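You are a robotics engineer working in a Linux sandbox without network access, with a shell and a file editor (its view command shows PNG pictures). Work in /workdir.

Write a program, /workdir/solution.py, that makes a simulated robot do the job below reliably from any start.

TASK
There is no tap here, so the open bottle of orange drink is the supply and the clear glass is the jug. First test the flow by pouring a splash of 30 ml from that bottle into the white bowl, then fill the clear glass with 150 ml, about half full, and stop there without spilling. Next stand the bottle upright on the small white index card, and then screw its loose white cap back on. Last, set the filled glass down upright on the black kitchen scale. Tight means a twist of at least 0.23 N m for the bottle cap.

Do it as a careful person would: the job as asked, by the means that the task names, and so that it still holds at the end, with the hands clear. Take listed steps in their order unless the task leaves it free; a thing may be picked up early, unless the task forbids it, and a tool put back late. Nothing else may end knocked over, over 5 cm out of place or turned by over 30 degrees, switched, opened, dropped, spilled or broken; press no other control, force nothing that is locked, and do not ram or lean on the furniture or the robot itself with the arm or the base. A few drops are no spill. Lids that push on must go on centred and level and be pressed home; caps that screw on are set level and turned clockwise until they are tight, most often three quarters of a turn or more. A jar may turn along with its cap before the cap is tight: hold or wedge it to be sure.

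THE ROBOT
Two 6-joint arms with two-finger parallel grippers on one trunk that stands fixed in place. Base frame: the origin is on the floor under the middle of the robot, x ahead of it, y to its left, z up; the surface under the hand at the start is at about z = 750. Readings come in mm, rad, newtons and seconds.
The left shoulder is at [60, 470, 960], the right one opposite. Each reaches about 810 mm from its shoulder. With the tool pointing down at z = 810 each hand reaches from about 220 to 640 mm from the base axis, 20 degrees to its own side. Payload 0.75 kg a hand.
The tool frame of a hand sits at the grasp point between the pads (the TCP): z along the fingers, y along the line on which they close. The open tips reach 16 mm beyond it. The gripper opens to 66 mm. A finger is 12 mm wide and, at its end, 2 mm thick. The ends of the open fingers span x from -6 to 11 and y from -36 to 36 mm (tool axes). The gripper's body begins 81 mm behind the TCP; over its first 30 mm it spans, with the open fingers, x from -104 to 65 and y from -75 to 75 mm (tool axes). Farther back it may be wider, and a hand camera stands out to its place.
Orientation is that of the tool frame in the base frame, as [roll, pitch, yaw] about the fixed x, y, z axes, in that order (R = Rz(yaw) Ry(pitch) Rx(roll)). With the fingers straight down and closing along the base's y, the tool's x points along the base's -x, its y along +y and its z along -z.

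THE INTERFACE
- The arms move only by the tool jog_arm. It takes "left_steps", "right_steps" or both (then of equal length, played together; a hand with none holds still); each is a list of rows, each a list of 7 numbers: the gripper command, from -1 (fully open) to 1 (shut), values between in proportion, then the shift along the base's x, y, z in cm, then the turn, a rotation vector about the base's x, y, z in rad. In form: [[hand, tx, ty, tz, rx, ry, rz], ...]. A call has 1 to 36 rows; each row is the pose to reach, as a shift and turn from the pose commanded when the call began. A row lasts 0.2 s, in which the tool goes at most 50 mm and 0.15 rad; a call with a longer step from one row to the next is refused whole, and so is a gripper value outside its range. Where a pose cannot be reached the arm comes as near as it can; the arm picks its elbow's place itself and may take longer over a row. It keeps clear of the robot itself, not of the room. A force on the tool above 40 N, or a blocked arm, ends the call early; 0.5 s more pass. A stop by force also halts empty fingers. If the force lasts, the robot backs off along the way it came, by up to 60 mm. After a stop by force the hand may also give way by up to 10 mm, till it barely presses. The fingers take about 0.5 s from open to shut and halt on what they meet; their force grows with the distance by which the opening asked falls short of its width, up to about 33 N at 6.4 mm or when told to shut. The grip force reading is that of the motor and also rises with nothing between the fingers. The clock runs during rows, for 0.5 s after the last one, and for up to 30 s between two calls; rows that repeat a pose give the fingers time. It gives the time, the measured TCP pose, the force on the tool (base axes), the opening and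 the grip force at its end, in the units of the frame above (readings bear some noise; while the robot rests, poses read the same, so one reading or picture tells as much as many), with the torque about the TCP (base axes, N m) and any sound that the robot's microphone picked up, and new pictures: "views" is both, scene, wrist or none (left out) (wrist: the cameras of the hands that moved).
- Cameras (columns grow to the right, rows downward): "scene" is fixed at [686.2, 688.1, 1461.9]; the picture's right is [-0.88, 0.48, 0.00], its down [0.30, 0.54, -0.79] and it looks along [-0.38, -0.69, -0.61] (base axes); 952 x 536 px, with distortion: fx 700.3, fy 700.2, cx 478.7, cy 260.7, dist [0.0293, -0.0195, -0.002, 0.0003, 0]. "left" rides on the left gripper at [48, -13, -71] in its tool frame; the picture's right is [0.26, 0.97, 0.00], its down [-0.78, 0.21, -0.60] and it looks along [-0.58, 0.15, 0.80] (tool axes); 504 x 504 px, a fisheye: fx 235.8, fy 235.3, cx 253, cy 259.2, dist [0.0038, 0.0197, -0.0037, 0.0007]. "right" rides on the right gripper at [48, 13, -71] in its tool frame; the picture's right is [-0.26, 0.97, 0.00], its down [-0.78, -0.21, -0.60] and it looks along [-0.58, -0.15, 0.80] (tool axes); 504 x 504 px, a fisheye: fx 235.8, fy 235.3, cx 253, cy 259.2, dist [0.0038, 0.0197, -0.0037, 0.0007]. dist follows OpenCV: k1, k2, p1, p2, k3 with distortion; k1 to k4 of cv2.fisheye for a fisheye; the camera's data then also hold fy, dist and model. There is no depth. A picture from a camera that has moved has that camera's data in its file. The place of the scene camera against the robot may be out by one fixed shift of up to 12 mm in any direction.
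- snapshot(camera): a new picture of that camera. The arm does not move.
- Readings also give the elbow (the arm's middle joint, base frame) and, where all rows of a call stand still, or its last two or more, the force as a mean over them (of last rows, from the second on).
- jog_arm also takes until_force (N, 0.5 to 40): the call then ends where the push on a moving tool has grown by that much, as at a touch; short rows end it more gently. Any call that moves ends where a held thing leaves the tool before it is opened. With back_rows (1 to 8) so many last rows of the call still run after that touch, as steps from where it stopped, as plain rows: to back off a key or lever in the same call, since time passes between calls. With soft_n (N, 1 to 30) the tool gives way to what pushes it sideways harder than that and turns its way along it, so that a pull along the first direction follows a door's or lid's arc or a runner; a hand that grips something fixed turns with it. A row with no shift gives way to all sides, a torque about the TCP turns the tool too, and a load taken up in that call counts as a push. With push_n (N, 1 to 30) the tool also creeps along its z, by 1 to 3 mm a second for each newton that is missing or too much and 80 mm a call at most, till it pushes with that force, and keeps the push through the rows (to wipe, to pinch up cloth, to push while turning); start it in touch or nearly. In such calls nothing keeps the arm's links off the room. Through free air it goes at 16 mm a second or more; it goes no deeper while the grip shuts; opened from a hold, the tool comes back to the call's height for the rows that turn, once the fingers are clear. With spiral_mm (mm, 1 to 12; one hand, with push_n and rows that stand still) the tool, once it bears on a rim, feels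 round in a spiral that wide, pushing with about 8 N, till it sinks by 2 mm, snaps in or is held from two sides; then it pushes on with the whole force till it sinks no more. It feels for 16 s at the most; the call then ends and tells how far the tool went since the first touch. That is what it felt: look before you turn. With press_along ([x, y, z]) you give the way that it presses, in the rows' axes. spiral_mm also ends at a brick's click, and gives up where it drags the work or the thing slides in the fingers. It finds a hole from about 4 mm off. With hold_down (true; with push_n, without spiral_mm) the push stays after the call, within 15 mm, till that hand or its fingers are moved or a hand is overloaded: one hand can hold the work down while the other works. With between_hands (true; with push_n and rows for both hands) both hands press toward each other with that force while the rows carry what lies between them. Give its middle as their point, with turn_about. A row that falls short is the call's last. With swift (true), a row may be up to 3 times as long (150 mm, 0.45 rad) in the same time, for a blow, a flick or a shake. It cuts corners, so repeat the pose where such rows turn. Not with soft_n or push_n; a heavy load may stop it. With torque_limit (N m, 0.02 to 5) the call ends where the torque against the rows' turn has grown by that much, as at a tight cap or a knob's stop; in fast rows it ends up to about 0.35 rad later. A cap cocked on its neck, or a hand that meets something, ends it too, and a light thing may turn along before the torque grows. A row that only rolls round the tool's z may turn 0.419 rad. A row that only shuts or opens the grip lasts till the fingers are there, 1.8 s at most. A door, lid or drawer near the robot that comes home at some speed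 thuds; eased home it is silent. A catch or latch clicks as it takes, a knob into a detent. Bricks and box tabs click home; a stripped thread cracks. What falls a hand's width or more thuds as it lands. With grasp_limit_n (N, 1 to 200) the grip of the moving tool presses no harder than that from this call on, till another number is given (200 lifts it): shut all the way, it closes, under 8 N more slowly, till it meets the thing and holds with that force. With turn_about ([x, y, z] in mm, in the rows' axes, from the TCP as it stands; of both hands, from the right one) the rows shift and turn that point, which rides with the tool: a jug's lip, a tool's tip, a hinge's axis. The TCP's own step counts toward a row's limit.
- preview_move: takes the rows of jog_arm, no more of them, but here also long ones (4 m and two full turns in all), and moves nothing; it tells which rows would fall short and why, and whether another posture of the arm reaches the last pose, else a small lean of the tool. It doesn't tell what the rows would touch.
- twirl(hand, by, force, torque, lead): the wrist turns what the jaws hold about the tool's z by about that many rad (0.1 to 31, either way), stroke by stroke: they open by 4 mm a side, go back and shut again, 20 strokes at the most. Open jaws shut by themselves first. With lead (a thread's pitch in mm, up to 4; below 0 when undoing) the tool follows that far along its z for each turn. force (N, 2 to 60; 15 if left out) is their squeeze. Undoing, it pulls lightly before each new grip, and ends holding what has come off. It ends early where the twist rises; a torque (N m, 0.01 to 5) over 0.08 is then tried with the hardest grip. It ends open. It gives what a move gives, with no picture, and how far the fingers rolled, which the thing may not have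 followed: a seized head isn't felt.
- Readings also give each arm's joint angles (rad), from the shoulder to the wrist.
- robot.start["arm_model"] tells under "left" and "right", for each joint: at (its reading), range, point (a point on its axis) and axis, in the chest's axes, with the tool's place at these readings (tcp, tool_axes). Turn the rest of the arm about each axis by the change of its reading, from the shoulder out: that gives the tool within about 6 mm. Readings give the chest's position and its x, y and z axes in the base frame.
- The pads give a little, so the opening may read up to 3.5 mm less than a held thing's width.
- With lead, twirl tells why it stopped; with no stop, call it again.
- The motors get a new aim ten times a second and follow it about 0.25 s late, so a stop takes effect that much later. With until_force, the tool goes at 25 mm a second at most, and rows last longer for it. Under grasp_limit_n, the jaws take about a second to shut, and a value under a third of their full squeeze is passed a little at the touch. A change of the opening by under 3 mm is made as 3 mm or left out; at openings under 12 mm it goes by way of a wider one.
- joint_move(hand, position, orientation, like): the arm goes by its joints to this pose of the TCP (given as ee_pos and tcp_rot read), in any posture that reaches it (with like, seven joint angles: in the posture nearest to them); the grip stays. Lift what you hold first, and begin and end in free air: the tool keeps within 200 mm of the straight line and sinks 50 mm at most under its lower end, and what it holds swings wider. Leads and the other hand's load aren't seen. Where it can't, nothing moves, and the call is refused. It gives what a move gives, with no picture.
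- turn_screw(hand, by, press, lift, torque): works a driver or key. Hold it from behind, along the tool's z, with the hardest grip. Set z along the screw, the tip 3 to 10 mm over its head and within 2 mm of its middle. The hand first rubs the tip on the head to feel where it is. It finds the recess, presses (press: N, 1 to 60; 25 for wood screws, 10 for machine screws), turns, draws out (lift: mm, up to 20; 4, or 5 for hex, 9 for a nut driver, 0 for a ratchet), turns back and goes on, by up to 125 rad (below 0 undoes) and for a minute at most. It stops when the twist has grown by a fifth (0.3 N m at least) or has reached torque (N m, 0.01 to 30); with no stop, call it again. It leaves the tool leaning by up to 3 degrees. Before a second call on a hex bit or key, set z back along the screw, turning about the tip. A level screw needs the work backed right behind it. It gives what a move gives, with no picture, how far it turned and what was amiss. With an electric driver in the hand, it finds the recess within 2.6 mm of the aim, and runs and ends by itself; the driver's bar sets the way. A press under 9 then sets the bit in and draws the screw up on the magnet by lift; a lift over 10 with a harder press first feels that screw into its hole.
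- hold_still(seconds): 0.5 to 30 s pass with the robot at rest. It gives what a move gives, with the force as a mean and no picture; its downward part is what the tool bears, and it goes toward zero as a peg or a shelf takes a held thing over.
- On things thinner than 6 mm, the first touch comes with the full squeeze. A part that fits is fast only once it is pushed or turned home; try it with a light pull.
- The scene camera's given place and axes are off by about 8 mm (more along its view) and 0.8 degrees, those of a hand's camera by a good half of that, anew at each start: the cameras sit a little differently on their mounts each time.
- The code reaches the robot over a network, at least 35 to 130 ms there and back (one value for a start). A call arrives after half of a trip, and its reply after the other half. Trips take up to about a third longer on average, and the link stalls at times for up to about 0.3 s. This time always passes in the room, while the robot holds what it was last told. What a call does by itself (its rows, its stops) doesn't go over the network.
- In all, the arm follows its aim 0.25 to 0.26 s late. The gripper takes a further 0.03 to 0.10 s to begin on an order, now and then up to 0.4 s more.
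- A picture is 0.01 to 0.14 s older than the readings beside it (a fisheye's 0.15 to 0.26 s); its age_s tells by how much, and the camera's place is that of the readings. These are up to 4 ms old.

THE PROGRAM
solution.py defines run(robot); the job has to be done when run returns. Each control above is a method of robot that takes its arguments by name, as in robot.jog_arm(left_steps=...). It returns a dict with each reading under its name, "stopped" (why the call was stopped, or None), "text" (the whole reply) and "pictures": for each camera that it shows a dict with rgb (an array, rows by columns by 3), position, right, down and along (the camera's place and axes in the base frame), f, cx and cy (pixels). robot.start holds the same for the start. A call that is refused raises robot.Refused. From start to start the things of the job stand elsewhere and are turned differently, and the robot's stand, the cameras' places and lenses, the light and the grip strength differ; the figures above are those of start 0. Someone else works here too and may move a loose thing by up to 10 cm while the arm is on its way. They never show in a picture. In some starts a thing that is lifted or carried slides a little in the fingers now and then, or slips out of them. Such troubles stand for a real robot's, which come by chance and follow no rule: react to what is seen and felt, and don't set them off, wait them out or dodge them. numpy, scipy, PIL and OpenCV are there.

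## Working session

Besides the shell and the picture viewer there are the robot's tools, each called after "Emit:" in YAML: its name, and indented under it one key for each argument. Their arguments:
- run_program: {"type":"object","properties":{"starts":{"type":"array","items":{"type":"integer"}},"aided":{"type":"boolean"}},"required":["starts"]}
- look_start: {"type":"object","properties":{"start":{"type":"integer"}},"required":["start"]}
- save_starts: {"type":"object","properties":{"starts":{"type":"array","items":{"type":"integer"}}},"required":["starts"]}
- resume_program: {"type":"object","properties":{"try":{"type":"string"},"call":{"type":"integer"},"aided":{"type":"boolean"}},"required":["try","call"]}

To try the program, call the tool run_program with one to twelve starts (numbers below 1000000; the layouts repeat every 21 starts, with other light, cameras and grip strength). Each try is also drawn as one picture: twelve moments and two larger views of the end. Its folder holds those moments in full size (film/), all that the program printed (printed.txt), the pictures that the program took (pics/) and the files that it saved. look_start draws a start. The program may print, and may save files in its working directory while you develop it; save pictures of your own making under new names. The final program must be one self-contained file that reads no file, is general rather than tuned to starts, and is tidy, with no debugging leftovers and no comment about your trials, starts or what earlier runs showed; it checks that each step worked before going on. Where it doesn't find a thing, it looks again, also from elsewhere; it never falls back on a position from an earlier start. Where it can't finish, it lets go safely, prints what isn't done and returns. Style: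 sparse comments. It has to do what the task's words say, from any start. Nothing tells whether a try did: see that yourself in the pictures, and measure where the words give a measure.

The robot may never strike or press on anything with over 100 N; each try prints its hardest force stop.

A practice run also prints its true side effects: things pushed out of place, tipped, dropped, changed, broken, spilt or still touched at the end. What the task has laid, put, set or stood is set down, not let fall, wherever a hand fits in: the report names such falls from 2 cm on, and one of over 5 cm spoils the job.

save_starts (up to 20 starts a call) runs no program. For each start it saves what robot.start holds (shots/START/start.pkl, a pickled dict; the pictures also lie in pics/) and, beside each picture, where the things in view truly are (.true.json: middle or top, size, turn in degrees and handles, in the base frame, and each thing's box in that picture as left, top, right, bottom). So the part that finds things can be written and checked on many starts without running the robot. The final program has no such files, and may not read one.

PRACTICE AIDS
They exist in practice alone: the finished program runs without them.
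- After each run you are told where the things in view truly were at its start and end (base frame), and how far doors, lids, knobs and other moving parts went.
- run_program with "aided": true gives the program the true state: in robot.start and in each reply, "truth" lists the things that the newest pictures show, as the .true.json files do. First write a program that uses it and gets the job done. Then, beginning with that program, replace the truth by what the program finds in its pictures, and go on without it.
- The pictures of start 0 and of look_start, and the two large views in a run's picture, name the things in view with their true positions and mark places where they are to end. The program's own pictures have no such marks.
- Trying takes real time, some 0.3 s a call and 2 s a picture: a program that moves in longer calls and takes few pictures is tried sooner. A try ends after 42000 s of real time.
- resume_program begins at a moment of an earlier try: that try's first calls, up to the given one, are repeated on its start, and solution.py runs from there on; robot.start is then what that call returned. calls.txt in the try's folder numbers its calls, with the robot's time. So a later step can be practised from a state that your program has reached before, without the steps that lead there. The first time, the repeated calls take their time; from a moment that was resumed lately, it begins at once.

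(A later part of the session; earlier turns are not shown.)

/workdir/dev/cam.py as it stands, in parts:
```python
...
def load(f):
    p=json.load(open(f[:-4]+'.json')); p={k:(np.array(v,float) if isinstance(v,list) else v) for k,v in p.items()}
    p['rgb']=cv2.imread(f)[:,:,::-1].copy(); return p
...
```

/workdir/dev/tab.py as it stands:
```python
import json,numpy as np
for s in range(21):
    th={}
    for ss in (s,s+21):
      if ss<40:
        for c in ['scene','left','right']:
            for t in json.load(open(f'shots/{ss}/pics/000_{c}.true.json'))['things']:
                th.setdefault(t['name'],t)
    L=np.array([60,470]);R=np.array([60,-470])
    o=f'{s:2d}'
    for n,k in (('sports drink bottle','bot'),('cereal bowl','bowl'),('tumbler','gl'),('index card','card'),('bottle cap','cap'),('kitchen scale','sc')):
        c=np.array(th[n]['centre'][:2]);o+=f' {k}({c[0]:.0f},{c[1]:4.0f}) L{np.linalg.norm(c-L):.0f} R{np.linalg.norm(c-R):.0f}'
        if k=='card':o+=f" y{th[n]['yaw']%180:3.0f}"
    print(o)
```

```bash
cd /workdir; ls; ls dev runs; wc dev/*.py; cat runs/011_start2/printed.txt | head -150
```

```text
dev
pics
runs
shots
solution.py
start0
view
dev:
cam.py
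crop.py
e1.py
e2.py
e3.py
e4.py
e5.py
e6.py
lay.py
lay.txt
lib0.py
mont.py
plot.py
t1.py
t2.py
t3.py
t4.py
t5.py
t6.py
tab.py

runs:
003_start2
004_start2
005_start2
005_start4
006_start2
007_start2
008_start2
009_start2
010_start2
011_start2
011_start4
   36   104  2253 dev/cam.py
   17    36   943 dev/crop.py
   15   140  1110 dev/e1.py
   11   119   753 dev/e2.py
   17   138  1020 dev/e3.py
   21   171  1335 dev/e4.py
   15   136   916 dev/e5.py
   38   372  2763 dev/e6.py
   18    50   944 dev/lay.py
  176  1552  9300 dev/lib0.py
   10    41   582 dev/mont.py
   19    65  1284 dev/plot.py
    6    17   328 dev/t1.py
    7    37   419 dev/t2.py
    6    19   328 dev/t3.py
    9    29   523 dev/t4.py
   21    88  1209 dev/t5.py
    9    21   357 dev/t6.py
   14    44   678 dev/tab.py
  465  3179 27045 total
 t 17.7 l [490.5, -21.6, 946.6] err [-0.1 -0.1 -0.4] [ 0.   0.  -0.1] 1 F [-13.1, 13.4, 4.1] T [-0.26, -0.18, -0.26] g 66.0 0.3
 t 19.5 l [492.6, -21.6, 948.7] err [-0.1 -0.1 -0.4] [ 0.   0.  -0.1] 1 F [-7.1, 5.9, 4.4] T [0.25, 0.14, 0.24] g 36.8 31.0
   truth {'centre': [491.0, -28.0, 852.0], 'yaw': 32.0, 'tilt': 1, 'foot_top_z': [750.0, 955.0]}
 t 25.1 l [492.5, -18.6, 1005.7] err [ 1.9  2.9 -1.3] [-0.  -0.1  0.3] 2 F [-6.7, 4.0, 1.1] T [0.24, 0.16, 0.22] g 35.0 32.6
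   truth {'centre': [491.0, -25.0, 908.0], 'yaw': 33.0, 'tilt': 0, 'foot_top_z': [806.0, 1010.0]}
delta 0 zdir [ 0.36 -0.93 -0.02] t 31.1 l [490.5, -21.5, 1004.3] err [-0.1  0.  -2.7] [ 1.6 -1.5 -1.5] 0 F [-14.0, 10.8, -0.8] T [0.51, -0.41, 0.32] g 35.0 32.3
   truth {'centre': [412.0, -63.0, 964.0], 'yaw': 50.0, 'tilt': 68, 'foot_top_z': [887.0, 1041.0]}
   in tool [-96.4  -4.2  14. ]
delta 8 zdir [ 0.31 -0.94  0.11] t 35.5 l [491.2, -21.1, 1005.7] err [ 0.6  0.4 -1.3] [0.1 0.  0. ] 0 F [-14.9, 11.6, 1.6] T [0.74, -0.34, 0.12] g 35.0 32.4
   truth {'centre': [411.0, -67.0, 970.0], 'yaw': 32.0, 'tilt': 70, 'foot_top_z': [902.0, 1039.0]}
   in tool [-98.   -4.   14.1]
delta 16 zdir [ 0.26 -0.93  0.24] t 39.8 l [491.8, -18.8, 1007.6] err [1.2 2.7 0.6] [0.2 0.1 0.1] 0 F [-15.4, 11.6, 2.1] T [0.78, -0.33, 0.11] g 35.0 32.5
   truth {'centre': [412.0, -66.0, 974.0], 'yaw': 8.0, 'tilt': 71, 'foot_top_z': [905.0, 1044.0]}
   in tool [-97.4  -4.3  15.1]
delta 24 zdir [ 0.2  -0.91  0.37] t 44.1 l [489.8, -20.0, 1006.4] err [-0.8  1.5 -0.6] [-0.2  0.1  0.4] 0 F [-15.1, 11.5, 2.7] T [0.75, -0.34, 0.15] g 35.0 32.8
   truth {'centre': [407.0, -65.0, 974.0], 'yaw': -13.0, 'tilt': 71, 'foot_top_z': [901.0, 1047.0]}
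   in tool [-98.9  -3.5  11.4]
   truth {'centre': [488.0, -27.0, 909.0], 'yaw': 33.0, 'tilt': 1, 'foot_top_z': [806.0, 1012.0]}
card dist 779.3664093351728
over card t 62.1 l [492.8, -170.4, 971.0] err [-0.5  0.3 -3. ] [-0.4  1.   0.2] 2 F [12.3, -23.1, -11.8] T [0.49, 0.03, 0.26] g 35.0 33.0
   truth {'centre': [490.0, -176.0, 873.0], 'yaw': 37.0, 'tilt': 1, 'foot_top_z': [770.0, 976.0]}
[0.935, 1.025, 0.0, 0.829, 2.525, 0.279, 0.607]
down t 63.7 l [492.9, -170.2, 958.4] err [-0.4  0.5 -0.6] [ 0.1 -0.1  0. ] 0 F [-11.7, 21.1, 3.9] T [0.44, 0.15, 0.22] g 35.0 31.9
   truth {'centre': [492.0, -175.0, 860.0], 'yaw': 37.0, 'tilt': 1, 'foot_top_z': [757.0, 963.0]}
down t 65.1 l [494.4, -171.9, 952.9] err [ 1.1 -1.2 -0.1] [ 0.1 -0.   0. ] 0 F [-13.4, 24.8, 3.7] T [0.32, 0.1, 0.16] g 35.0 32.5
   truth {'centre': [493.0, -176.0, 855.0], 'yaw': 37.0, 'tilt': 1, 'foot_top_z': [752.0, 958.0]}
down t 66.5 l [494.5, -169.7, 952.0] err [1.2 1.  5. ] [-1.2 -0.4 -0. ] 0 F [10.7, -15.9, 0.3] T [0.12, -0.05, -0.16] g 34.9 32.8
   truth {'centre': [493.0, -176.0, 854.0], 'yaw': 36.0, 'tilt': 0, 'foot_top_z': [752.0, 956.0]}
down t 67.9 l [493.2, -170.0, 952.3] err [-0.1  0.7  9.3] [-1.  -0.7 -0.4] 0 F [-1.1, 3.9, 0.2] T [-0.5, -0.24, -0.15] g 34.9 32.6
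   truth {'centre': [492.0, -176.0, 854.0], 'yaw': 36.0, 'tilt': 0, 'foot_top_z': [752.0, 957.0]}
   truth {'centre': [493.0, -176.0, 854.0], 'yaw': 36.0, 'tilt': 0, 'foot_top_z': [752.0, 956.0]}
lower t 74.6 l [494.4, -169.5, 919.4] err [1.1 1.2 0.4] [-0.1  0.3  0.1] 2 F [9.2, -14.2, 2.4] T [0.37, 0.04, 0.19] g 66.0 0.8
   truth {'centre': [493.0, -176.0, 854.0], 'yaw': 36.0, 'tilt': 0, 'foot_top_z': [752.0, 956.0]}
hold t 76.5 l [494.0, -169.2, 919.3] err [1.1 1.2 0.4] [-0.1  0.3  0.1] 2 F [10.1, -13.0, 3.5] T [0.49, 0.02, 0.15] g 65.8 32.1
   truth {'centre': [493.0, -176.0, 854.0], 'yaw': 36.0, 'tilt': 0, 'foot_top_z': [752.0, 956.0]}
STOPPED stopped in row 13 (right hand): the force on the tool passed its limit at 44 N (the readings are from after the stop) (hand on the other arm); the commanded pose is now the measured one
STOPPED stopped in row 4 (right hand): the force on the tool passed its limit at 50 N (the readings are from after the stop) (hand on the other arm); the commanded pose is now the measured one
STOPPED stopped in row 8 (right hand): the force on the tool passed its limit at 48 N (the readings are from after the stop) (hand on the other arm); the commanded pose is now the measured one
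at cap t 83.7 r [417.2, -134.0, 944.9] err [ 37.2 -44.  174.9] [ 4.3 -6.3 -2.7] 0 F [-2.8, -2.3, 0.3] T [0.25, -0.24, 0.01] g 65.8 0.1
grip cap t 85.9 r [417.7, -135.7, 948.8] err [ 37.2 -44.  174.9] [ 4.3 -6.3 -2.7] 0 F [-4.9, -4.6, 0.6] T [-0.14, 0.02, 0.05] g 0.0 25.4
up t 90.7 r [378.0, -88.6, 984.5] err [-2.   1.4 -2.5] [ 0.  0. -0.] 2 F [17.9, 20.5, 6.2] T [-0.22, 0.31, 0.03] g 0.0 25.5
   truth {'centre': [833.0, -117.0, 950.0], 'yaw': -110.0, 'tilt': 0, 'foot_top_z': [942.0, 957.0]}
over t 96.2 r [508.9, -162.7, 982.4] err [-0.1  0.3 -2.6] [-0.2  0.4 -0.3] 2 F [6.3, 5.4, -5.6] T [0.12, -0.35, 0.0] g 0.0 24.8
   truth {'centre': [833.0, -117.0, 950.0], 'yaw': -110.0, 'tilt': 0, 'foot_top_z': [942.0, 957.0]}
   truth {'centre': [509.0, -163.0, 854.0], 'yaw': 39.0, 'tilt': 0, 'foot_top_z': [752.0, 956.0]}
```

```bash
cd /workdir; cat dev/lib0.py; cat dev/e6.py; cat dev/cam.py
```

```text
import pickle, time
import numpy as np
import cv2
from scipy.spatial.transform import Rotation as Rot

def rv(v): return Rot.from_rotvec(np.asarray(v, float)).as_matrix()
def torv(R): return Rot.from_matrix(R).as_rotvec()
def rpy(a): return Rot.from_euler('xyz', a).as_matrix()
def torpy(R): return Rot.from_matrix(R).as_euler('xyz')
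def unit(v): v = np.asarray(v, float); return v / np.linalg.norm(v)
SH = {'left': np.array([60., 470, 960]), 'right': np.array([60., -470, 960])}
def tool(az, pitch, roll=0.):
    """pitch: below horizontal; roll 0: camera under the hand"""
    z = np.array([np.cos(az) * np.cos(pitch), np.sin(az) * np.cos(pitch), -np.sin(pitch)])
    y = np.array([-np.sin(az), np.cos(az), 0])
    return np.stack([np.cross(y, z), y, z], 1) @ rv([0, 0, roll])
def azim(h, p): return np.arctan2(p[1] - SH[h][1], p[0] - SH[h][0])

class Bot:
    def __init__(s, robot):
        s.r = robot; s.last = robot.start; s.log = []
        s.cmd = {h: s.pose(h) for h in SH}
        s.grip = {h: (-1. if s.last[h + '_grip_width'] > 60 else 1.) for h in SH}
        s.truth = {}; s.take(robot.start, 'start')
    def pose(s, h): return np.array(s.last[h + '_ee_pos']), rpy(s.last[h + '_tcp_rot'])
    def take(s, r, tag):
        if 'left_ee_pos' in r and 'right_ee_pos' in r: s.last = r
        else: s.last = {**s.last, **r}
        tr = r.get('truth')
        if tr:
            for t in (tr['things'] if isinstance(tr, dict) else tr): s.truth[t['name']] = t
        r['wall'] = time.time(); s.log.append((tag, r)); return r
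    def snap(s, c, tag=''): return s.take(s.r.snapshot(camera=c), tag)
    def rows(s, h, p, R, n):
        p0, R0 = s.cmd[h]; w = torv(R @ R0.T); out = []
        for i in range(1, n + 1):
            u = i / n; u = 0.5 * u + 0.5 * (3 * u * u - 2 * u ** 3)
            out.append([s.grip[h], *((p - p0) * u / 10), *(w * u)])
        return out
    def move(s, h, p, R=None, v=30., w=0.1, tag='', **kw):
        p = np.array(p, float); p0, R0 = s.cmd[h]
        R = R0 if R is None else R
        n = int(np.ceil(max(np.linalg.norm(p - p0) / v, np.linalg.norm(torv(R @ R0.T)) / w, 1)))
        if n > 36:
            s.move(h, (p + p0) / 2, rv(torv(R @ R0.T) / 2) @ R0, v, w, **kw)
            return s.move(h, p, R, v, w, tag, **kw)
        r = s.take(s.r.jog_arm(**{h + '_steps': [[float(x) for x in q] for q in s.rows(h, p, R, n)]}, **kw), tag)
        s.cmd[h] = (p, R)
        if r['stopped']: print('STOPPED', r['stopped']); s.cmd[h] = s.pose(h)
        return r
    def goto(s, h, p, R=None, it=2, **kw):
        p = np.array(p, float); R = s.cmd[h][1] if R is None else R
        s.move(h, p, R, **kw)
        for _ in range(it):
            pm, Rm = s.pose(h); pc, Rc = s.cmd[h]
            s.move(h, pc + (p - pm), R @ Rm.T @ Rc)
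    def setgrip(s, h, g, n=4, **kw):
        s.grip[h] = g
        return s.take(s.r.jog_arm(**{h + '_steps': [[g, 0, 0, 0, 0, 0, 0]] * n}, **kw), 'grip')
    def jmove(s, h, p, R, like=None):
        kw = {} if like is None else {'like': like}
        r = s.take(s.r.joint_move(hand=h, position=[float(x) for x in p], orientation=[float(x) for x in torpy(R)], **kw), 'jm')
        s.cmd[h] = (np.array(p, float), R); return r
    def show(s, h, tag=''):
        pm, Rm = s.pose(h); pc, Rc = s.cmd[h]; L = s.last
        print(tag, 't', L['t'], h, 'p', pm, 'dp', (pm - pc).round(1), 'dR', np.degrees(torv(Rm @ Rc.T)).round(1), 'q', L[h + '_joint angles'], 'F', L[h + '_ft_force'], 'T', L[h + '_wrist_torque'], 'g', L[h + '_grip_width'], L[h + '_grip_force'])
    def save(s): pickle.dump(s.log, open('log.pkl', 'wb'))

SGN = {'left': -1., 'right': 1.}
def Ry(a): return rv([0, a, 0])
def Rz(a): return rv([0, 0, a])
LO = np.array([-3.05, -1.81, 0, .035, -3.05, -1.83, -2.96]); HI = np.array([3.05, 1.22, 0, 3.1, 3.05, 2.19, 2.96])
def fk(h, q):
    s = SGN[h]; A = Rz(s * q[0]); B = A @ Ry(q[1] + q[3])
    e = SH[h] + A @ Ry(q[1]) @ [60, 0, 300]; w = e + B @ [0, 0, 300]
    R = B @ Rz(s * q[4]) @ Ry(q[5]) @ Rz(s * q[6])
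    return w + R[:, 2] * 199.7, R, w, e
def ik(h, p, R, branch):
    s = SGN[h]; w = np.array(p) - R[:, 2] * 199.7 - SH[h]
    a = np.arctan2(w[1], w[0]); r = np.hypot(w[0], w[1]); d = np.hypot(r, w[2]); U = np.hypot(60, 300); o = np.arctan2(60, 300)
    c = (d * d - U * U - 300 ** 2) / (2 * U * 300)
    c = min(c, 0.9995)
    e = np.arccos(c); q2 = np.arctan2(r, w[2]) - np.arctan2(300 * np.sin(e), U + 300 * c) - o; q4 = e + o
    M = (Rz(a) @ Ry(q2 + q4)).T @ R
    q6 = branch * np.arccos(np.clip(M[2, 2], -1, 1))
    r1 = np.arctan2(branch * M[1, 2], branch * M[0, 2]); r2 = np.arctan2(branch * M[2, 1], -branch * M[2, 0])
    return np.array([s * a, q2, 0, q4, s * r1, q6, s * r2])
def _jm(s, h, p, R, br):
    q = ik(h, p, R, br); return s.jmove(h, p, R, like=[float(x) for x in q])
Bot.jm = _jm
def _goto(s, h, p, R=None, it=2, **kw):
    p = np.array(p, float); R = s.cmd[h][1] if R is None else R
    s.move(h, p, R, **kw)
    for _ in range(it):
        pm, Rm = s.pose(h); pc, Rc = s.cmd[h]
        if np.linalg.norm(p - pm) > 25: print('far off'); return
        s.move(h, pc + (p - pm), R @ Rm.T @ Rc)
Bot.goto = _goto
def _qm(s, h):
    q = np.array(s.last[h + '_joint angles']); q2 = ik(h, *s.pose(h), np.sign(q[5]))
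    return q2 if q2 is not None and np.abs(q2 - q).max() < .01 else q
Bot.qm = _qm
def _qrows(s, h, qs, **kw):
    p0, R0 = s.cmd[h]; rows = []
    for q in qs:
        p, R = fk(h, q)[:2]; rows.append([float(x) for x in (s.grip[h], *((p - p0) / 10), *torv(R @ R0.T))])
    r = s.take(s.r.jog_arm(**{h + '_steps': rows}, **kw), 'q'); s.cmd[h] = (p, R)
    if r['stopped']: print('STOPPED', r['stopped'])
    return r
Bot.qrows = _qrows

def _init_servo(s):
    if not hasattr(s, 'off'):
        s.off = {h: {1: np.array([-3, 7, 0, -4, -4, -3, -3]) * 1e-3, -1: np.array([3, 46, 0, 10, 4, 10, 3]) * 1e-3} for h in SH}
        s.fl = []
def _qpath(s, h, qs, **kw):
    _init_servo(s)
    q0 = np.array(s.last[h + '_joint angles']); qc = ik(h, *s.cmd[h], np.sign(q0[5]))
    if qc is None: qc = q0
    cur = q0 - qc; out = []; d = np.zeros(7); ref = q0.copy(); off = s.off[h]
    for q in qs:
        mv = np.abs(q - ref) > 0.0012
        d[mv] = np.sign(q - ref)[mv]; ref[mv] = q[mv]
        cur = np.where(d > 0, off[1], np.where(d < 0, off[-1], cur))
        out.append(np.where(d == 0, qc, q - cur))
    full = []; prev = qc
    for q in out:
        a, b = fk(h, prev), fk(h, q)
        n = int(np.ceil(max(np.linalg.norm(a[0] - b[0]) / 47, np.linalg.norm(torv(a[1] @ b[1].T)) / .14, 1)))
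        full += [prev + (q - prev) * (i + 1) / n for i in range(n)]; prev = q
    full.append(full[-1])
    for i in range(0, len(full), 36):
        r = s.qrows(h, full[i:i + 36], **kw)
        if r['stopped']: s.cmd[h] = s.pose(h); return r
    q1 = np.array(s.last[h + '_joint angles'])
    s.fl.append((h, q0, q1, out[-1], d.copy(), s.last[h + '_grip_width']))
    for j in range(7):
        if d[j]:
            e = (q1[j] - out[-1][j]) - off[int(d[j])][j]
            if abs(q1[j] - q0[j]) > 0.001 or e * d[j] < 0:
                off[int(d[j])][j] += 0.8 * e; off[-int(d[j])][j] += 0.3 * e
    return r
Bot.qpath = _qpath
def _line(s, h, p, R=None, v=25., w=0.08, it=3, tol=1.0, about=None, **kw):
    p0, R0 = s.pose(h); p = np.array(p, float); R = R0 if R is None else R
    br = np.sign(s.last[h + '_joint angles'][5]); wv = torv(R @ R0.T); a = np.zeros(3) if about is None else np.array(about, float)
    n = int(np.ceil(max(np.linalg.norm(p - p0) / v, np.linalg.norm(wv) / w, 1))); qs = []
    bias = np.array(s.last[h + '_joint angles']) - ik(h, p0, R0, br)
    for i in range(1, n + 1):
        u = i / n; u = 0.5 * u + 0.5 * (3 * u * u - 2 * u ** 3); Ri = rv(wv * u) @ R0
        qs.append(ik(h, (p0 + R0 @ a) * (1 - u) + (p + R @ a) * u - Ri @ a, Ri, br) + bias)
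    r = s.qpath(h, qs, **kw)
    for k in range(it):
        pm, Rm = s.pose(h)
        if r['stopped'] or (np.linalg.norm(pm - p) < tol and np.linalg.norm(torv(R @ Rm.T)) < 0.012): break
        r = s.qpath(h, [ik(h, p, R, br) + np.array(s.last[h + '_joint angles']) - ik(h, pm, Rm, br)])
    pm, Rm = s.pose(h); s.err = (pm - p).round(1), np.degrees(torv(Rm @ R.T)).round(1), k if it else 0
    return r
Bot.line = _line
def _show(s, h, tag=''):
    L = s.last
    print(tag, 't', L['t'], h[0], L[h + '_ee_pos'], 'err', *getattr(s, 'err', ''), 'F', L[h + '_ft_force'], 'T', L[h + '_wrist_torque'], 'g', L[h + '_grip_width'], L[h + '_grip_force'])
Bot.show = _show
def _tr(s, n='sports drink bottle'):
    t = s.truth[n]; print('   truth', {k: v for k, v in t.items() if k not in ('name', 'size', 'box')})
Bot.tr = _tr
def _save(s): pickle.dump(s.log, open('log.pkl', 'wb')); pickle.dump(getattr(s, 'fl', []), open('fl.pkl', 'wb'))
Bot.save = _save
import warnings; warnings.simplefilter('ignore')
def _jpath(s, h, q, v=40., w=0.12):
    q0 = np.array(s.last[h + '_joint angles']); q = np.array(q, float)
    F = [fk(h, q0 + (q - q0) * u) for u in np.linspace(0, 1, 21)]
    n = int(np.ceil(20 * max(max(np.linalg.norm(a[0] - b[0]) / v, np.linalg.norm(torv(a[1] @ b[1].T)) / w) for a, b in zip(F, F[1:])))) + 1
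    n = max(n, int(np.abs(q - q0).max() / 0.12))
    return s.qpath(h, [q0 + (q - q0) * (0.7 * u + 0.3 * (3 * u * u - 2 * u ** 3)) for u in np.arange(1, n + 1) / n])
Bot.jpath = _jpath
def flat(a): return np.array([np.cos(a), np.sin(a), 0])
def run(robot):
    try: go(Bot(robot))
    finally: BOT[0].save()
BOT = []
def go(b):
    BOT.append(b); robot = b.r
    B = np.array(b.truth['sports drink bottle']['centre']); C = np.array(b.truth['index card']['centre']); K = np.array(b.truth['bottle cap']['centre'])
    az = azim('left', B) - 0.3; d = flat(az); pit = 0.05
    N = np.array([B[0], B[1], 947.]) - d * 6; R = tool(az, pit, np.pi)
    b.jpath('right', [0.2, 0.1, 0, 1.3, 0, 1.7, 0])
    b.jpath('left', ik('left', N - d * 100 + [0, 0, 100], R, 1))
    b.line('left', N - R[:, 2] * 60, R); b.snap('left')
    b.line('left', N, R, v=10); b.show('left'); b.snap('left')
    b.setgrip('left', 1.); b.show('left'); b.snap('left', 'g'); b.tr()
    b.line('left', N + [0, 0, 60], R, v=10); b.show('left'); b.snap('left'); b.tr()
    if abs(B[0] - 493) < 1:
        for dl in (0, 8, 16, 24):
            Ra = rv(-d * np.radians(70)) @ R; Ra = Ra @ rv([np.radians(-dl), 0, 0])
            b.line('left', N + [0, 0, 60], Ra, w=0.05, it=0); robot.hold_still(seconds=2); b.show('left', f'delta {dl} zdir {Ra[:, 2].round(2)}'); b.snap('left'); b.tr()
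            p, Rm = b.pose('left'); print('   in tool', (Rm.T @ (np.array(b.truth['sports drink bottle']['centre']) - p)).round(1))
        b.line('left', N + [0, 0, 60], R, w=0.05); b.snap('left'); b.tr()
    az = azim('left', C); D = np.linalg.norm((C - SH['left'])[:2]); S = SH['left'] + flat(az) * min(D, 806); print('card dist', D)
    az -= 0.12; d = flat(az); R = tool(az, pit, np.pi); S[2] = 949
    b.line('left', S - d * 6 + [0, 0, 25], R); b.show('left', 'over card'); b.snap('left'); b.tr(); print(b.last['left_joint angles'])
    for dz in (10, 4, -2, -6):
        b.line('left', S - d * 6 + [0, 0, dz], R, v=5, it=0); b.show('left', 'down'); b.snap('left'); b.tr()
    b.setgrip('left', -1.); b.snap('left'); b.tr()
    b.line('left', S - d * 6 + [0, 0, -30], R, v=10); b.show('left', 'lower'); b.snap('left'); b.tr()
    b.setgrip('left', 1.); b.show('left', 'hold'); b.snap('left'); b.tr()
    az = azim('right', K); R = tool(az, np.pi / 2)
    b.jpath('right', ik('right', K + [0, 0, 150], R, 1)); b.snap('right')
    b.line('right', K + [0, 0, 50], R); b.snap('right')
    b.line('right', K + [0, 0, 13], R, v=8); b.show('right', 'at cap'); b.snap('right')
    b.setgrip('right', 1.); b.show('right', 'grip cap'); b.snap('right')
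    b.line('right', K + [0, 0, 230], R); b.show('right', 'up'); b.snap('right'); b.tr('bottle cap')
    B = np.array(b.truth['sports drink bottle']['centre']); az = azim('right', B); R = tool(az, np.pi / 2); P = np.array([B[0], B[1], 985.])
    b.line('right', P, R); b.show('right', 'over'); b.snap('left'); b.snap('right'); b.tr('bottle cap'); b.tr()
import numpy as np,cv2,json,pickle
def load(f):
    p=json.load(open(f[:-4]+'.json')); p={k:(np.array(v,float) if isinstance(v,list) else v) for k,v in p.items()}
    p['rgb']=cv2.imread(f)[:,:,::-1].copy(); return p
def axes(p): return np.stack([p['right'],p['down'],p['along']],1)
def projc(p,X):
    d=p['dist']
    if p['model']=='fisheye':
        r=np.hypot(X[...,0],X[...,1])+1e-9; t=np.arctan2(r,X[...,2]); t2=t*t
        k=t*(1+t2*(d[0]+t2*(d[1]+t2*(d[2]+t2*d[3]))))/r
        return np.stack([p['cx']+p['f']*k*X[...,0],p['cy']+p['fy']*k*X[...,1]],-1)
    x,y=X[...,0]/X[...,2],X[...,1]/X[...,2]; r2=x*x+y*y; k=1+r2*(d[0]+r2*(d[1]+r2*d[4]))
    return np.stack([p['cx']+p['f']*(x*k+2*d[2]*x*y+d[3]*(r2+2*x*x)),p['cy']+p['fy']*(y*k+d[2]*(r2+2*y*y)+2*d[3]*x*y)],-1)
def proj(p,P): return projc(p,(np.asarray(P,float)-p['position'])@axes(p))
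def rayc(p,uv):
    uv=np.asarray(uv,float); x=(uv[...,0]-p['cx'])/p['f']; y=(uv[...,1]-p['cy'])/p['fy']; d=p['dist']
    if p['model']=='fisheye':
        r=np.hypot(x,y)+1e-9; t=r.copy()
        for _ in range(10):
            t2=t*t; t=r/(1+t2*(d[0]+t2*(d[1]+t2*(d[2]+t2*d[3]))))
        return np.stack([np.sin(t)*x/r,np.sin(t)*y/r,np.cos(t)],-1)
    a,b=x.copy(),y.copy()
    for _ in range(8):
        r2=a*a+b*b; k=1+r2*(d[0]+r2*(d[1]+r2*d[4])); a,b=(x-2*d[2]*a*b-d[3]*(r2+2*a*a))/k,(y-d[2]*(r2+2*b*b)-2*d[3]*a*b)/k
    v=np.stack([a,b,np.ones_like(a)],-1); return v/np.linalg.norm(v,axis=-1,keepdims=True)
def ray(p,uv): return rayc(p,uv)@axes(p).T
def plane(p,O,U,V,w,h):
    u,v=np.meshgrid(np.arange(w),np.arange(h)); P=np.array(O)+u[...,None]*np.array(U)+v[...,None]*np.array(V)
    m=proj(p,P).astype(np.float32); return cv2.remap(p['rgb'],m[...,0],m[...,1],cv2.INTER_CUBIC)
def side(p,C,half=60,z0=740,z1=970,s=4):
    d=np.array([C[0],C[1],0])-p['position']*[1,1,0]; D=np.linalg.norm(d); d/=D; r=np.array([d[1],-d[0],0])
    im=plane(p,np.array([C[0],C[1],z1])-r*half,r/s,[0,0,-1/s],int(2*half*s),int((z1-z0)*s))[:,:,::-1].copy()
    for z in range(z0,z1,10):
        y=int((z1-z)*s); cv2.line(im,(0,y),(15,y),(0,255,255)); cv2.putText(im,str(z),(16,y+4),0,.4,(0,255,255))
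    for x in range(-half,half,10): cv2.line(im,(int((x+half)*s),0),(int((x+half)*s),15),(0,255,255))
    return im,D
```

```bash
cd /workdir; ls runs/011_start2 runs/011_start2/pics | head -80; cat runs/011_start2/calls.txt | cut -c1-150 | head -90; cat dev/mont.py; python3 -c "
import pickle
for s in (2,4):
    L=pickle.load(open(f'runs/011_start{s}/log.pkl','rb'))
    import time
    print(s,len(L),time.ctime(L[0][1]['wall']),time.ctime(L[-1][1]['wall']))
"; python3 dev/tab.py
```

```text
runs/011_start2:
calls.txt
film
film.png
fl.pkl
log.pkl
pics
printed.txt
solution.py

runs/011_start2/pics:
000_left.json
000_left.png
000_right.json
000_right.png
000_scene.json
000_scene.png
009_left.json
009_left.png
012_left.json
012_left.png
015_left.json
015_left.png
021_left.json
021_left.png
025_left.json
025_left.png
029_left.json
029_left.png
032_left.json
032_left.png
036_left.json
036_left.png
042_left.json
042_left.png
048_left.json
048_left.png
050_left.json
050_left.png
053_left.json
053_left.png
055_left.json
055_left.png
057_left.json
057_left.png
059_left.json
059_left.png
065_left.json
065_left.png
067_left.json
067_left.png
070_right.json
070_right.png
072_right.json
072_right.png
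075_right.json
075_right.png
077_right.json
077_right.png
083_right.json
083_right.png
089_left.json
089_left.png
090_right.json
090_right.png
1 3.2 s jog_arm
2 9.3 s jog_arm
3 11.2 s jog_arm
4 12.2 s jog_arm
5 13.3 s jog_arm
6 14.4 s jog_arm
7 14.5 s snapshot
8 16.6 s jog_arm
9 17.7 s jog_arm
10 17.8 s snapshot
11 19.5 s jog_arm
12 19.6 s snapshot
13 21.7 s jog_arm
14 22.9 s jog_arm
15 24.0 s jog_arm
16 25.1 s jog_arm
17 25.2 s snapshot
18 31.1 s jog_arm
19 33.7 s hold_still
20 33.8 s snapshot
21 35.5 s jog_arm
22 38.1 s hold_still
23 38.3 s snapshot
24 39.8 s jog_arm
25 42.4 s hold_still
26 42.6 s snapshot
27 44.1 s jog_arm
28 46.7 s hold_still
29 46.9 s snapshot
30 53.1 s jog_arm
31 54.3 s jog_arm
32 55.3 s jog_arm
33 56.4 s jog_arm
34 56.6 s snapshot
35 58.9 s jog_arm
36 60.0 s jog_arm
37 61.1 s jog_arm
38 62.1 s jog_arm
39 62.2 s snapshot
40 63.7 s jog_arm
41 63.9 s snapshot
42 65.1 s jog_arm
43 65.3 s snapshot
44 66.5 s jog_arm
45 66.7 s snapshot
46 67.9 s jog_arm
47 68.0 s snapshot
48 69.7 s jog_arm
49 69.8 s snapshot
50 71.5 s jog_arm
51 72.6 s jog_arm
52 73.6 s jog_arm
53 74.6 s jog_arm
54 74.8 s snapshot
55 76.5 s jog_arm
56 76.6 s snapshot
57 79.8 s jog_arm
58 79.9 s snapshot
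59 81.3 s jog_arm
60 81.5 s snapshot
61 83.7 s jog_arm
62 83.8 s snapshot
63 85.9 s jog_arm
64 86.0 s snapshot
65 87.5 s jog_arm
66 88.6 s jog_arm
67 89.6 s jog_arm
68 90.7 s jog_arm
69 90.8 s snapshot
70 93.0 s jog_arm
71 94.1 s jog_arm
72 95.2 s jog_arm
73 96.2 s jog_arm
74 96.4 s snapshot
75 96.5 s snapshot
import sys,cv2,numpy as np,glob,os
# usage: mont.py out scale cols files...
out,sc,cols=sys.argv[1],float(sys.argv[2]),int(sys.argv[3])
ims=[]
for f in sys.argv[4:]:
    im=cv2.imread(f); h=int(504*sc); im=cv2.resize(im,(int(im.shape[1]*h/im.shape[0]),h),interpolation=cv2.INTER_CUBIC if sc>1 else cv2.INTER_AREA)
    cv2.putText(im,os.path.basename(f)[:-4],(5,20),0,.6,(0,255,255),2); ims.append(im)
rows=[np.hstack(ims[i:i+cols]) for i in range(0,len(ims),cols)]
W=max(r.shape[1] for r in rows)
cv2.imwrite(out,np.vstack([np.pad(r,((0,0),(0,W-r.shape[1]),(0,0))) for r in rows]))
2 72 Tue Dec 29 18:52:16 2026 Tue Dec 29 18:56:39 2026
4 53 Tue Dec 29 18:52:16 2026 Tue Dec 29 18:53:19 2026
 0 bot(488,  10) L628 R643 bowl(384, 306) L363 R841 gl(500, 110) L569 R728 card(471,-206) L791 R488 y 90 cap(380, -90) L645 R497 sc(314,  36) L503 R566
 1 bot(504, -92) L716 R583 bowl(391, 302) L371 R840 gl(512,  10) L645 R659 card(480,-200) L791 R499 y 90 cap(380,-140) L689 R460 sc(332,  57) L495 R593
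 2 bot(493, -27) L659 R619 bowl(347, 347) L312 R866 gl(488, 177) L519 R776 card(496,-176) L779 R526 y105 cap(380, -90) L645 R497 sc(340,  73) L486 R611
 3 bot(539,  12) L663 R680 bowl(369, 358) L329 R884 gl(536, 209) L543 R829 card(527,-141) L769 R571 y 92 cap(430, -40) L630 R567 sc(365, 120) L464 R664
 4 bot(561, -68) L735 R642 bowl(474, 212) L488 R798 gl(552,  79) L628 R737 card(545,-216) L840 R547 y 94 cap(430,-140) L713 R496 sc(365,  20) L544 R577
 5 bot(505, -25) L666 R629 bowl(436, 287) L418 R845 gl(481,  66) L583 R682 card(501,-176) L782 R530 y 92 cap(380, -90) L645 R497 sc(289,  66) L464 R583
 6 bot(482, -35) L658 R606 bowl(385, 287) L373 R824 gl(487,  79) L579 R696 card(476,-203) L791 R494 y164 cap(380, -90) L645 R497 sc(315,  70) L474 R597
 7 bot(543,  34) L651 R698 bowl(447, 344) L407 R901 gl(543, 183) L562 R812 card(532,-135) L767 R579 y  3 cap(430, -40) L630 R567 sc(345, 102) L465 R639
 8 bot(499, -95) L716 R577 bowl(391, 320) L363 R857 gl(497,  17) L629 R654 card(480,-200) L791 R499 y 90 cap(380,-140) L689 R460 sc(333,  32) L516 R571
 9 bot(560, -40) L714 R659 bowl(528, 340) L486 R935 gl(532,  61) L625 R710 card(547,-183) L815 R565 y100 cap(430, -90) L671 R530 sc(350,  84) L483 R625
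10 bot(545, -39) L703 R649 bowl(463, 281) L445 R852 gl(523, 130) L574 R758 card(530,-150) L778 R569 y 90 cap(430, -90) L671 R530 sc(340,  67) L491 R606
11 bot(554,  -6) L686 R678 bowl(488, 333) L449 R910 gl(540,  90) L612 R738 card(553,-183) L818 R570 y 84 cap(430, -90) L671 R530 sc(386,  69) L517 R630
12 bot(481, -28) L652 R610 bowl(338, 252) L353 R774 gl(490,  94) L571 R709 card(476,-255) L836 R468 y136 cap(380,-140) L689 R460 sc(337,  27) L522 R569
13 bot(494,   0) L640 R640 bowl(412, 361) L368 R902 gl(490, 126) L551 R735 card(477,-167) L761 R515 y 88 cap(380, -90) L645 R497 sc(315,  70) L474 R597
14 bot(484, -39) L662 R605 bowl(347, 278) L345 R801 gl(504, 136) L556 R751 card(476,-197) L786 R498 y118 cap(380, -90) L645 R497 sc(315,  70) L474 R597
15 bot(510,  10) L644 R658 bowl(416, 350) L376 R894 gl(506, 189) L527 R796 card(480,-100) L708 R560 y 90 cap(380, -40) L602 R536 sc(315, 120) L433 R643
16 bot(510, -40) L680 R622 bowl(343, 316) L322 R835 gl(499,  81) L587 R705 card(480,-150) L749 R528 y 90 cap(380, -90) L645 R497 sc(315,  70) L474 R597
17 bot(537,  33) L647 R693 bowl(410, 394) L358 R932 gl(548, 156) L580 R794 card(525,-142) L769 R569 y 35 cap(430, -40) L630 R567 sc(356, 126) L454 R665
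18 bot(508,   5) L646 R653 bowl(388, 385) L339 R916 gl(503, 121) L564 R739 card(480,-150) L749 R528 y 90 cap(380, -90) L645 R497 sc(335,  65) L490 R602
19 bot(491,   7) L633 R643 bowl(420, 397) L367 R939 gl(499, 132) L554 R745 card(480,-149) L748 R529 y 93 cap(380, -40) L602 R536 sc(331, 129) L436 R657
20 bot(496, -29) L663 R620 bowl(384, 258) L387 R797 gl(515,  80) L599 R714 card(473,-246) L827 R470 y152 cap(380,-140) L689 R460 sc(315,  20) L517 R552
```

```bash
cd /workdir; P=runs/011_start2/pics; python3 dev/mont.py view/a.png 0.8 4 $P/012_left.png $P/015_left.png $P/021_left.png $P/025_left.png $P/036_left.png $P/048_left.png $P/057_left.png $P/059_left.png $P/065_left.png $P/067_left.png $P/089_left.png $P/090_right.png
```

```text
(no output)
```

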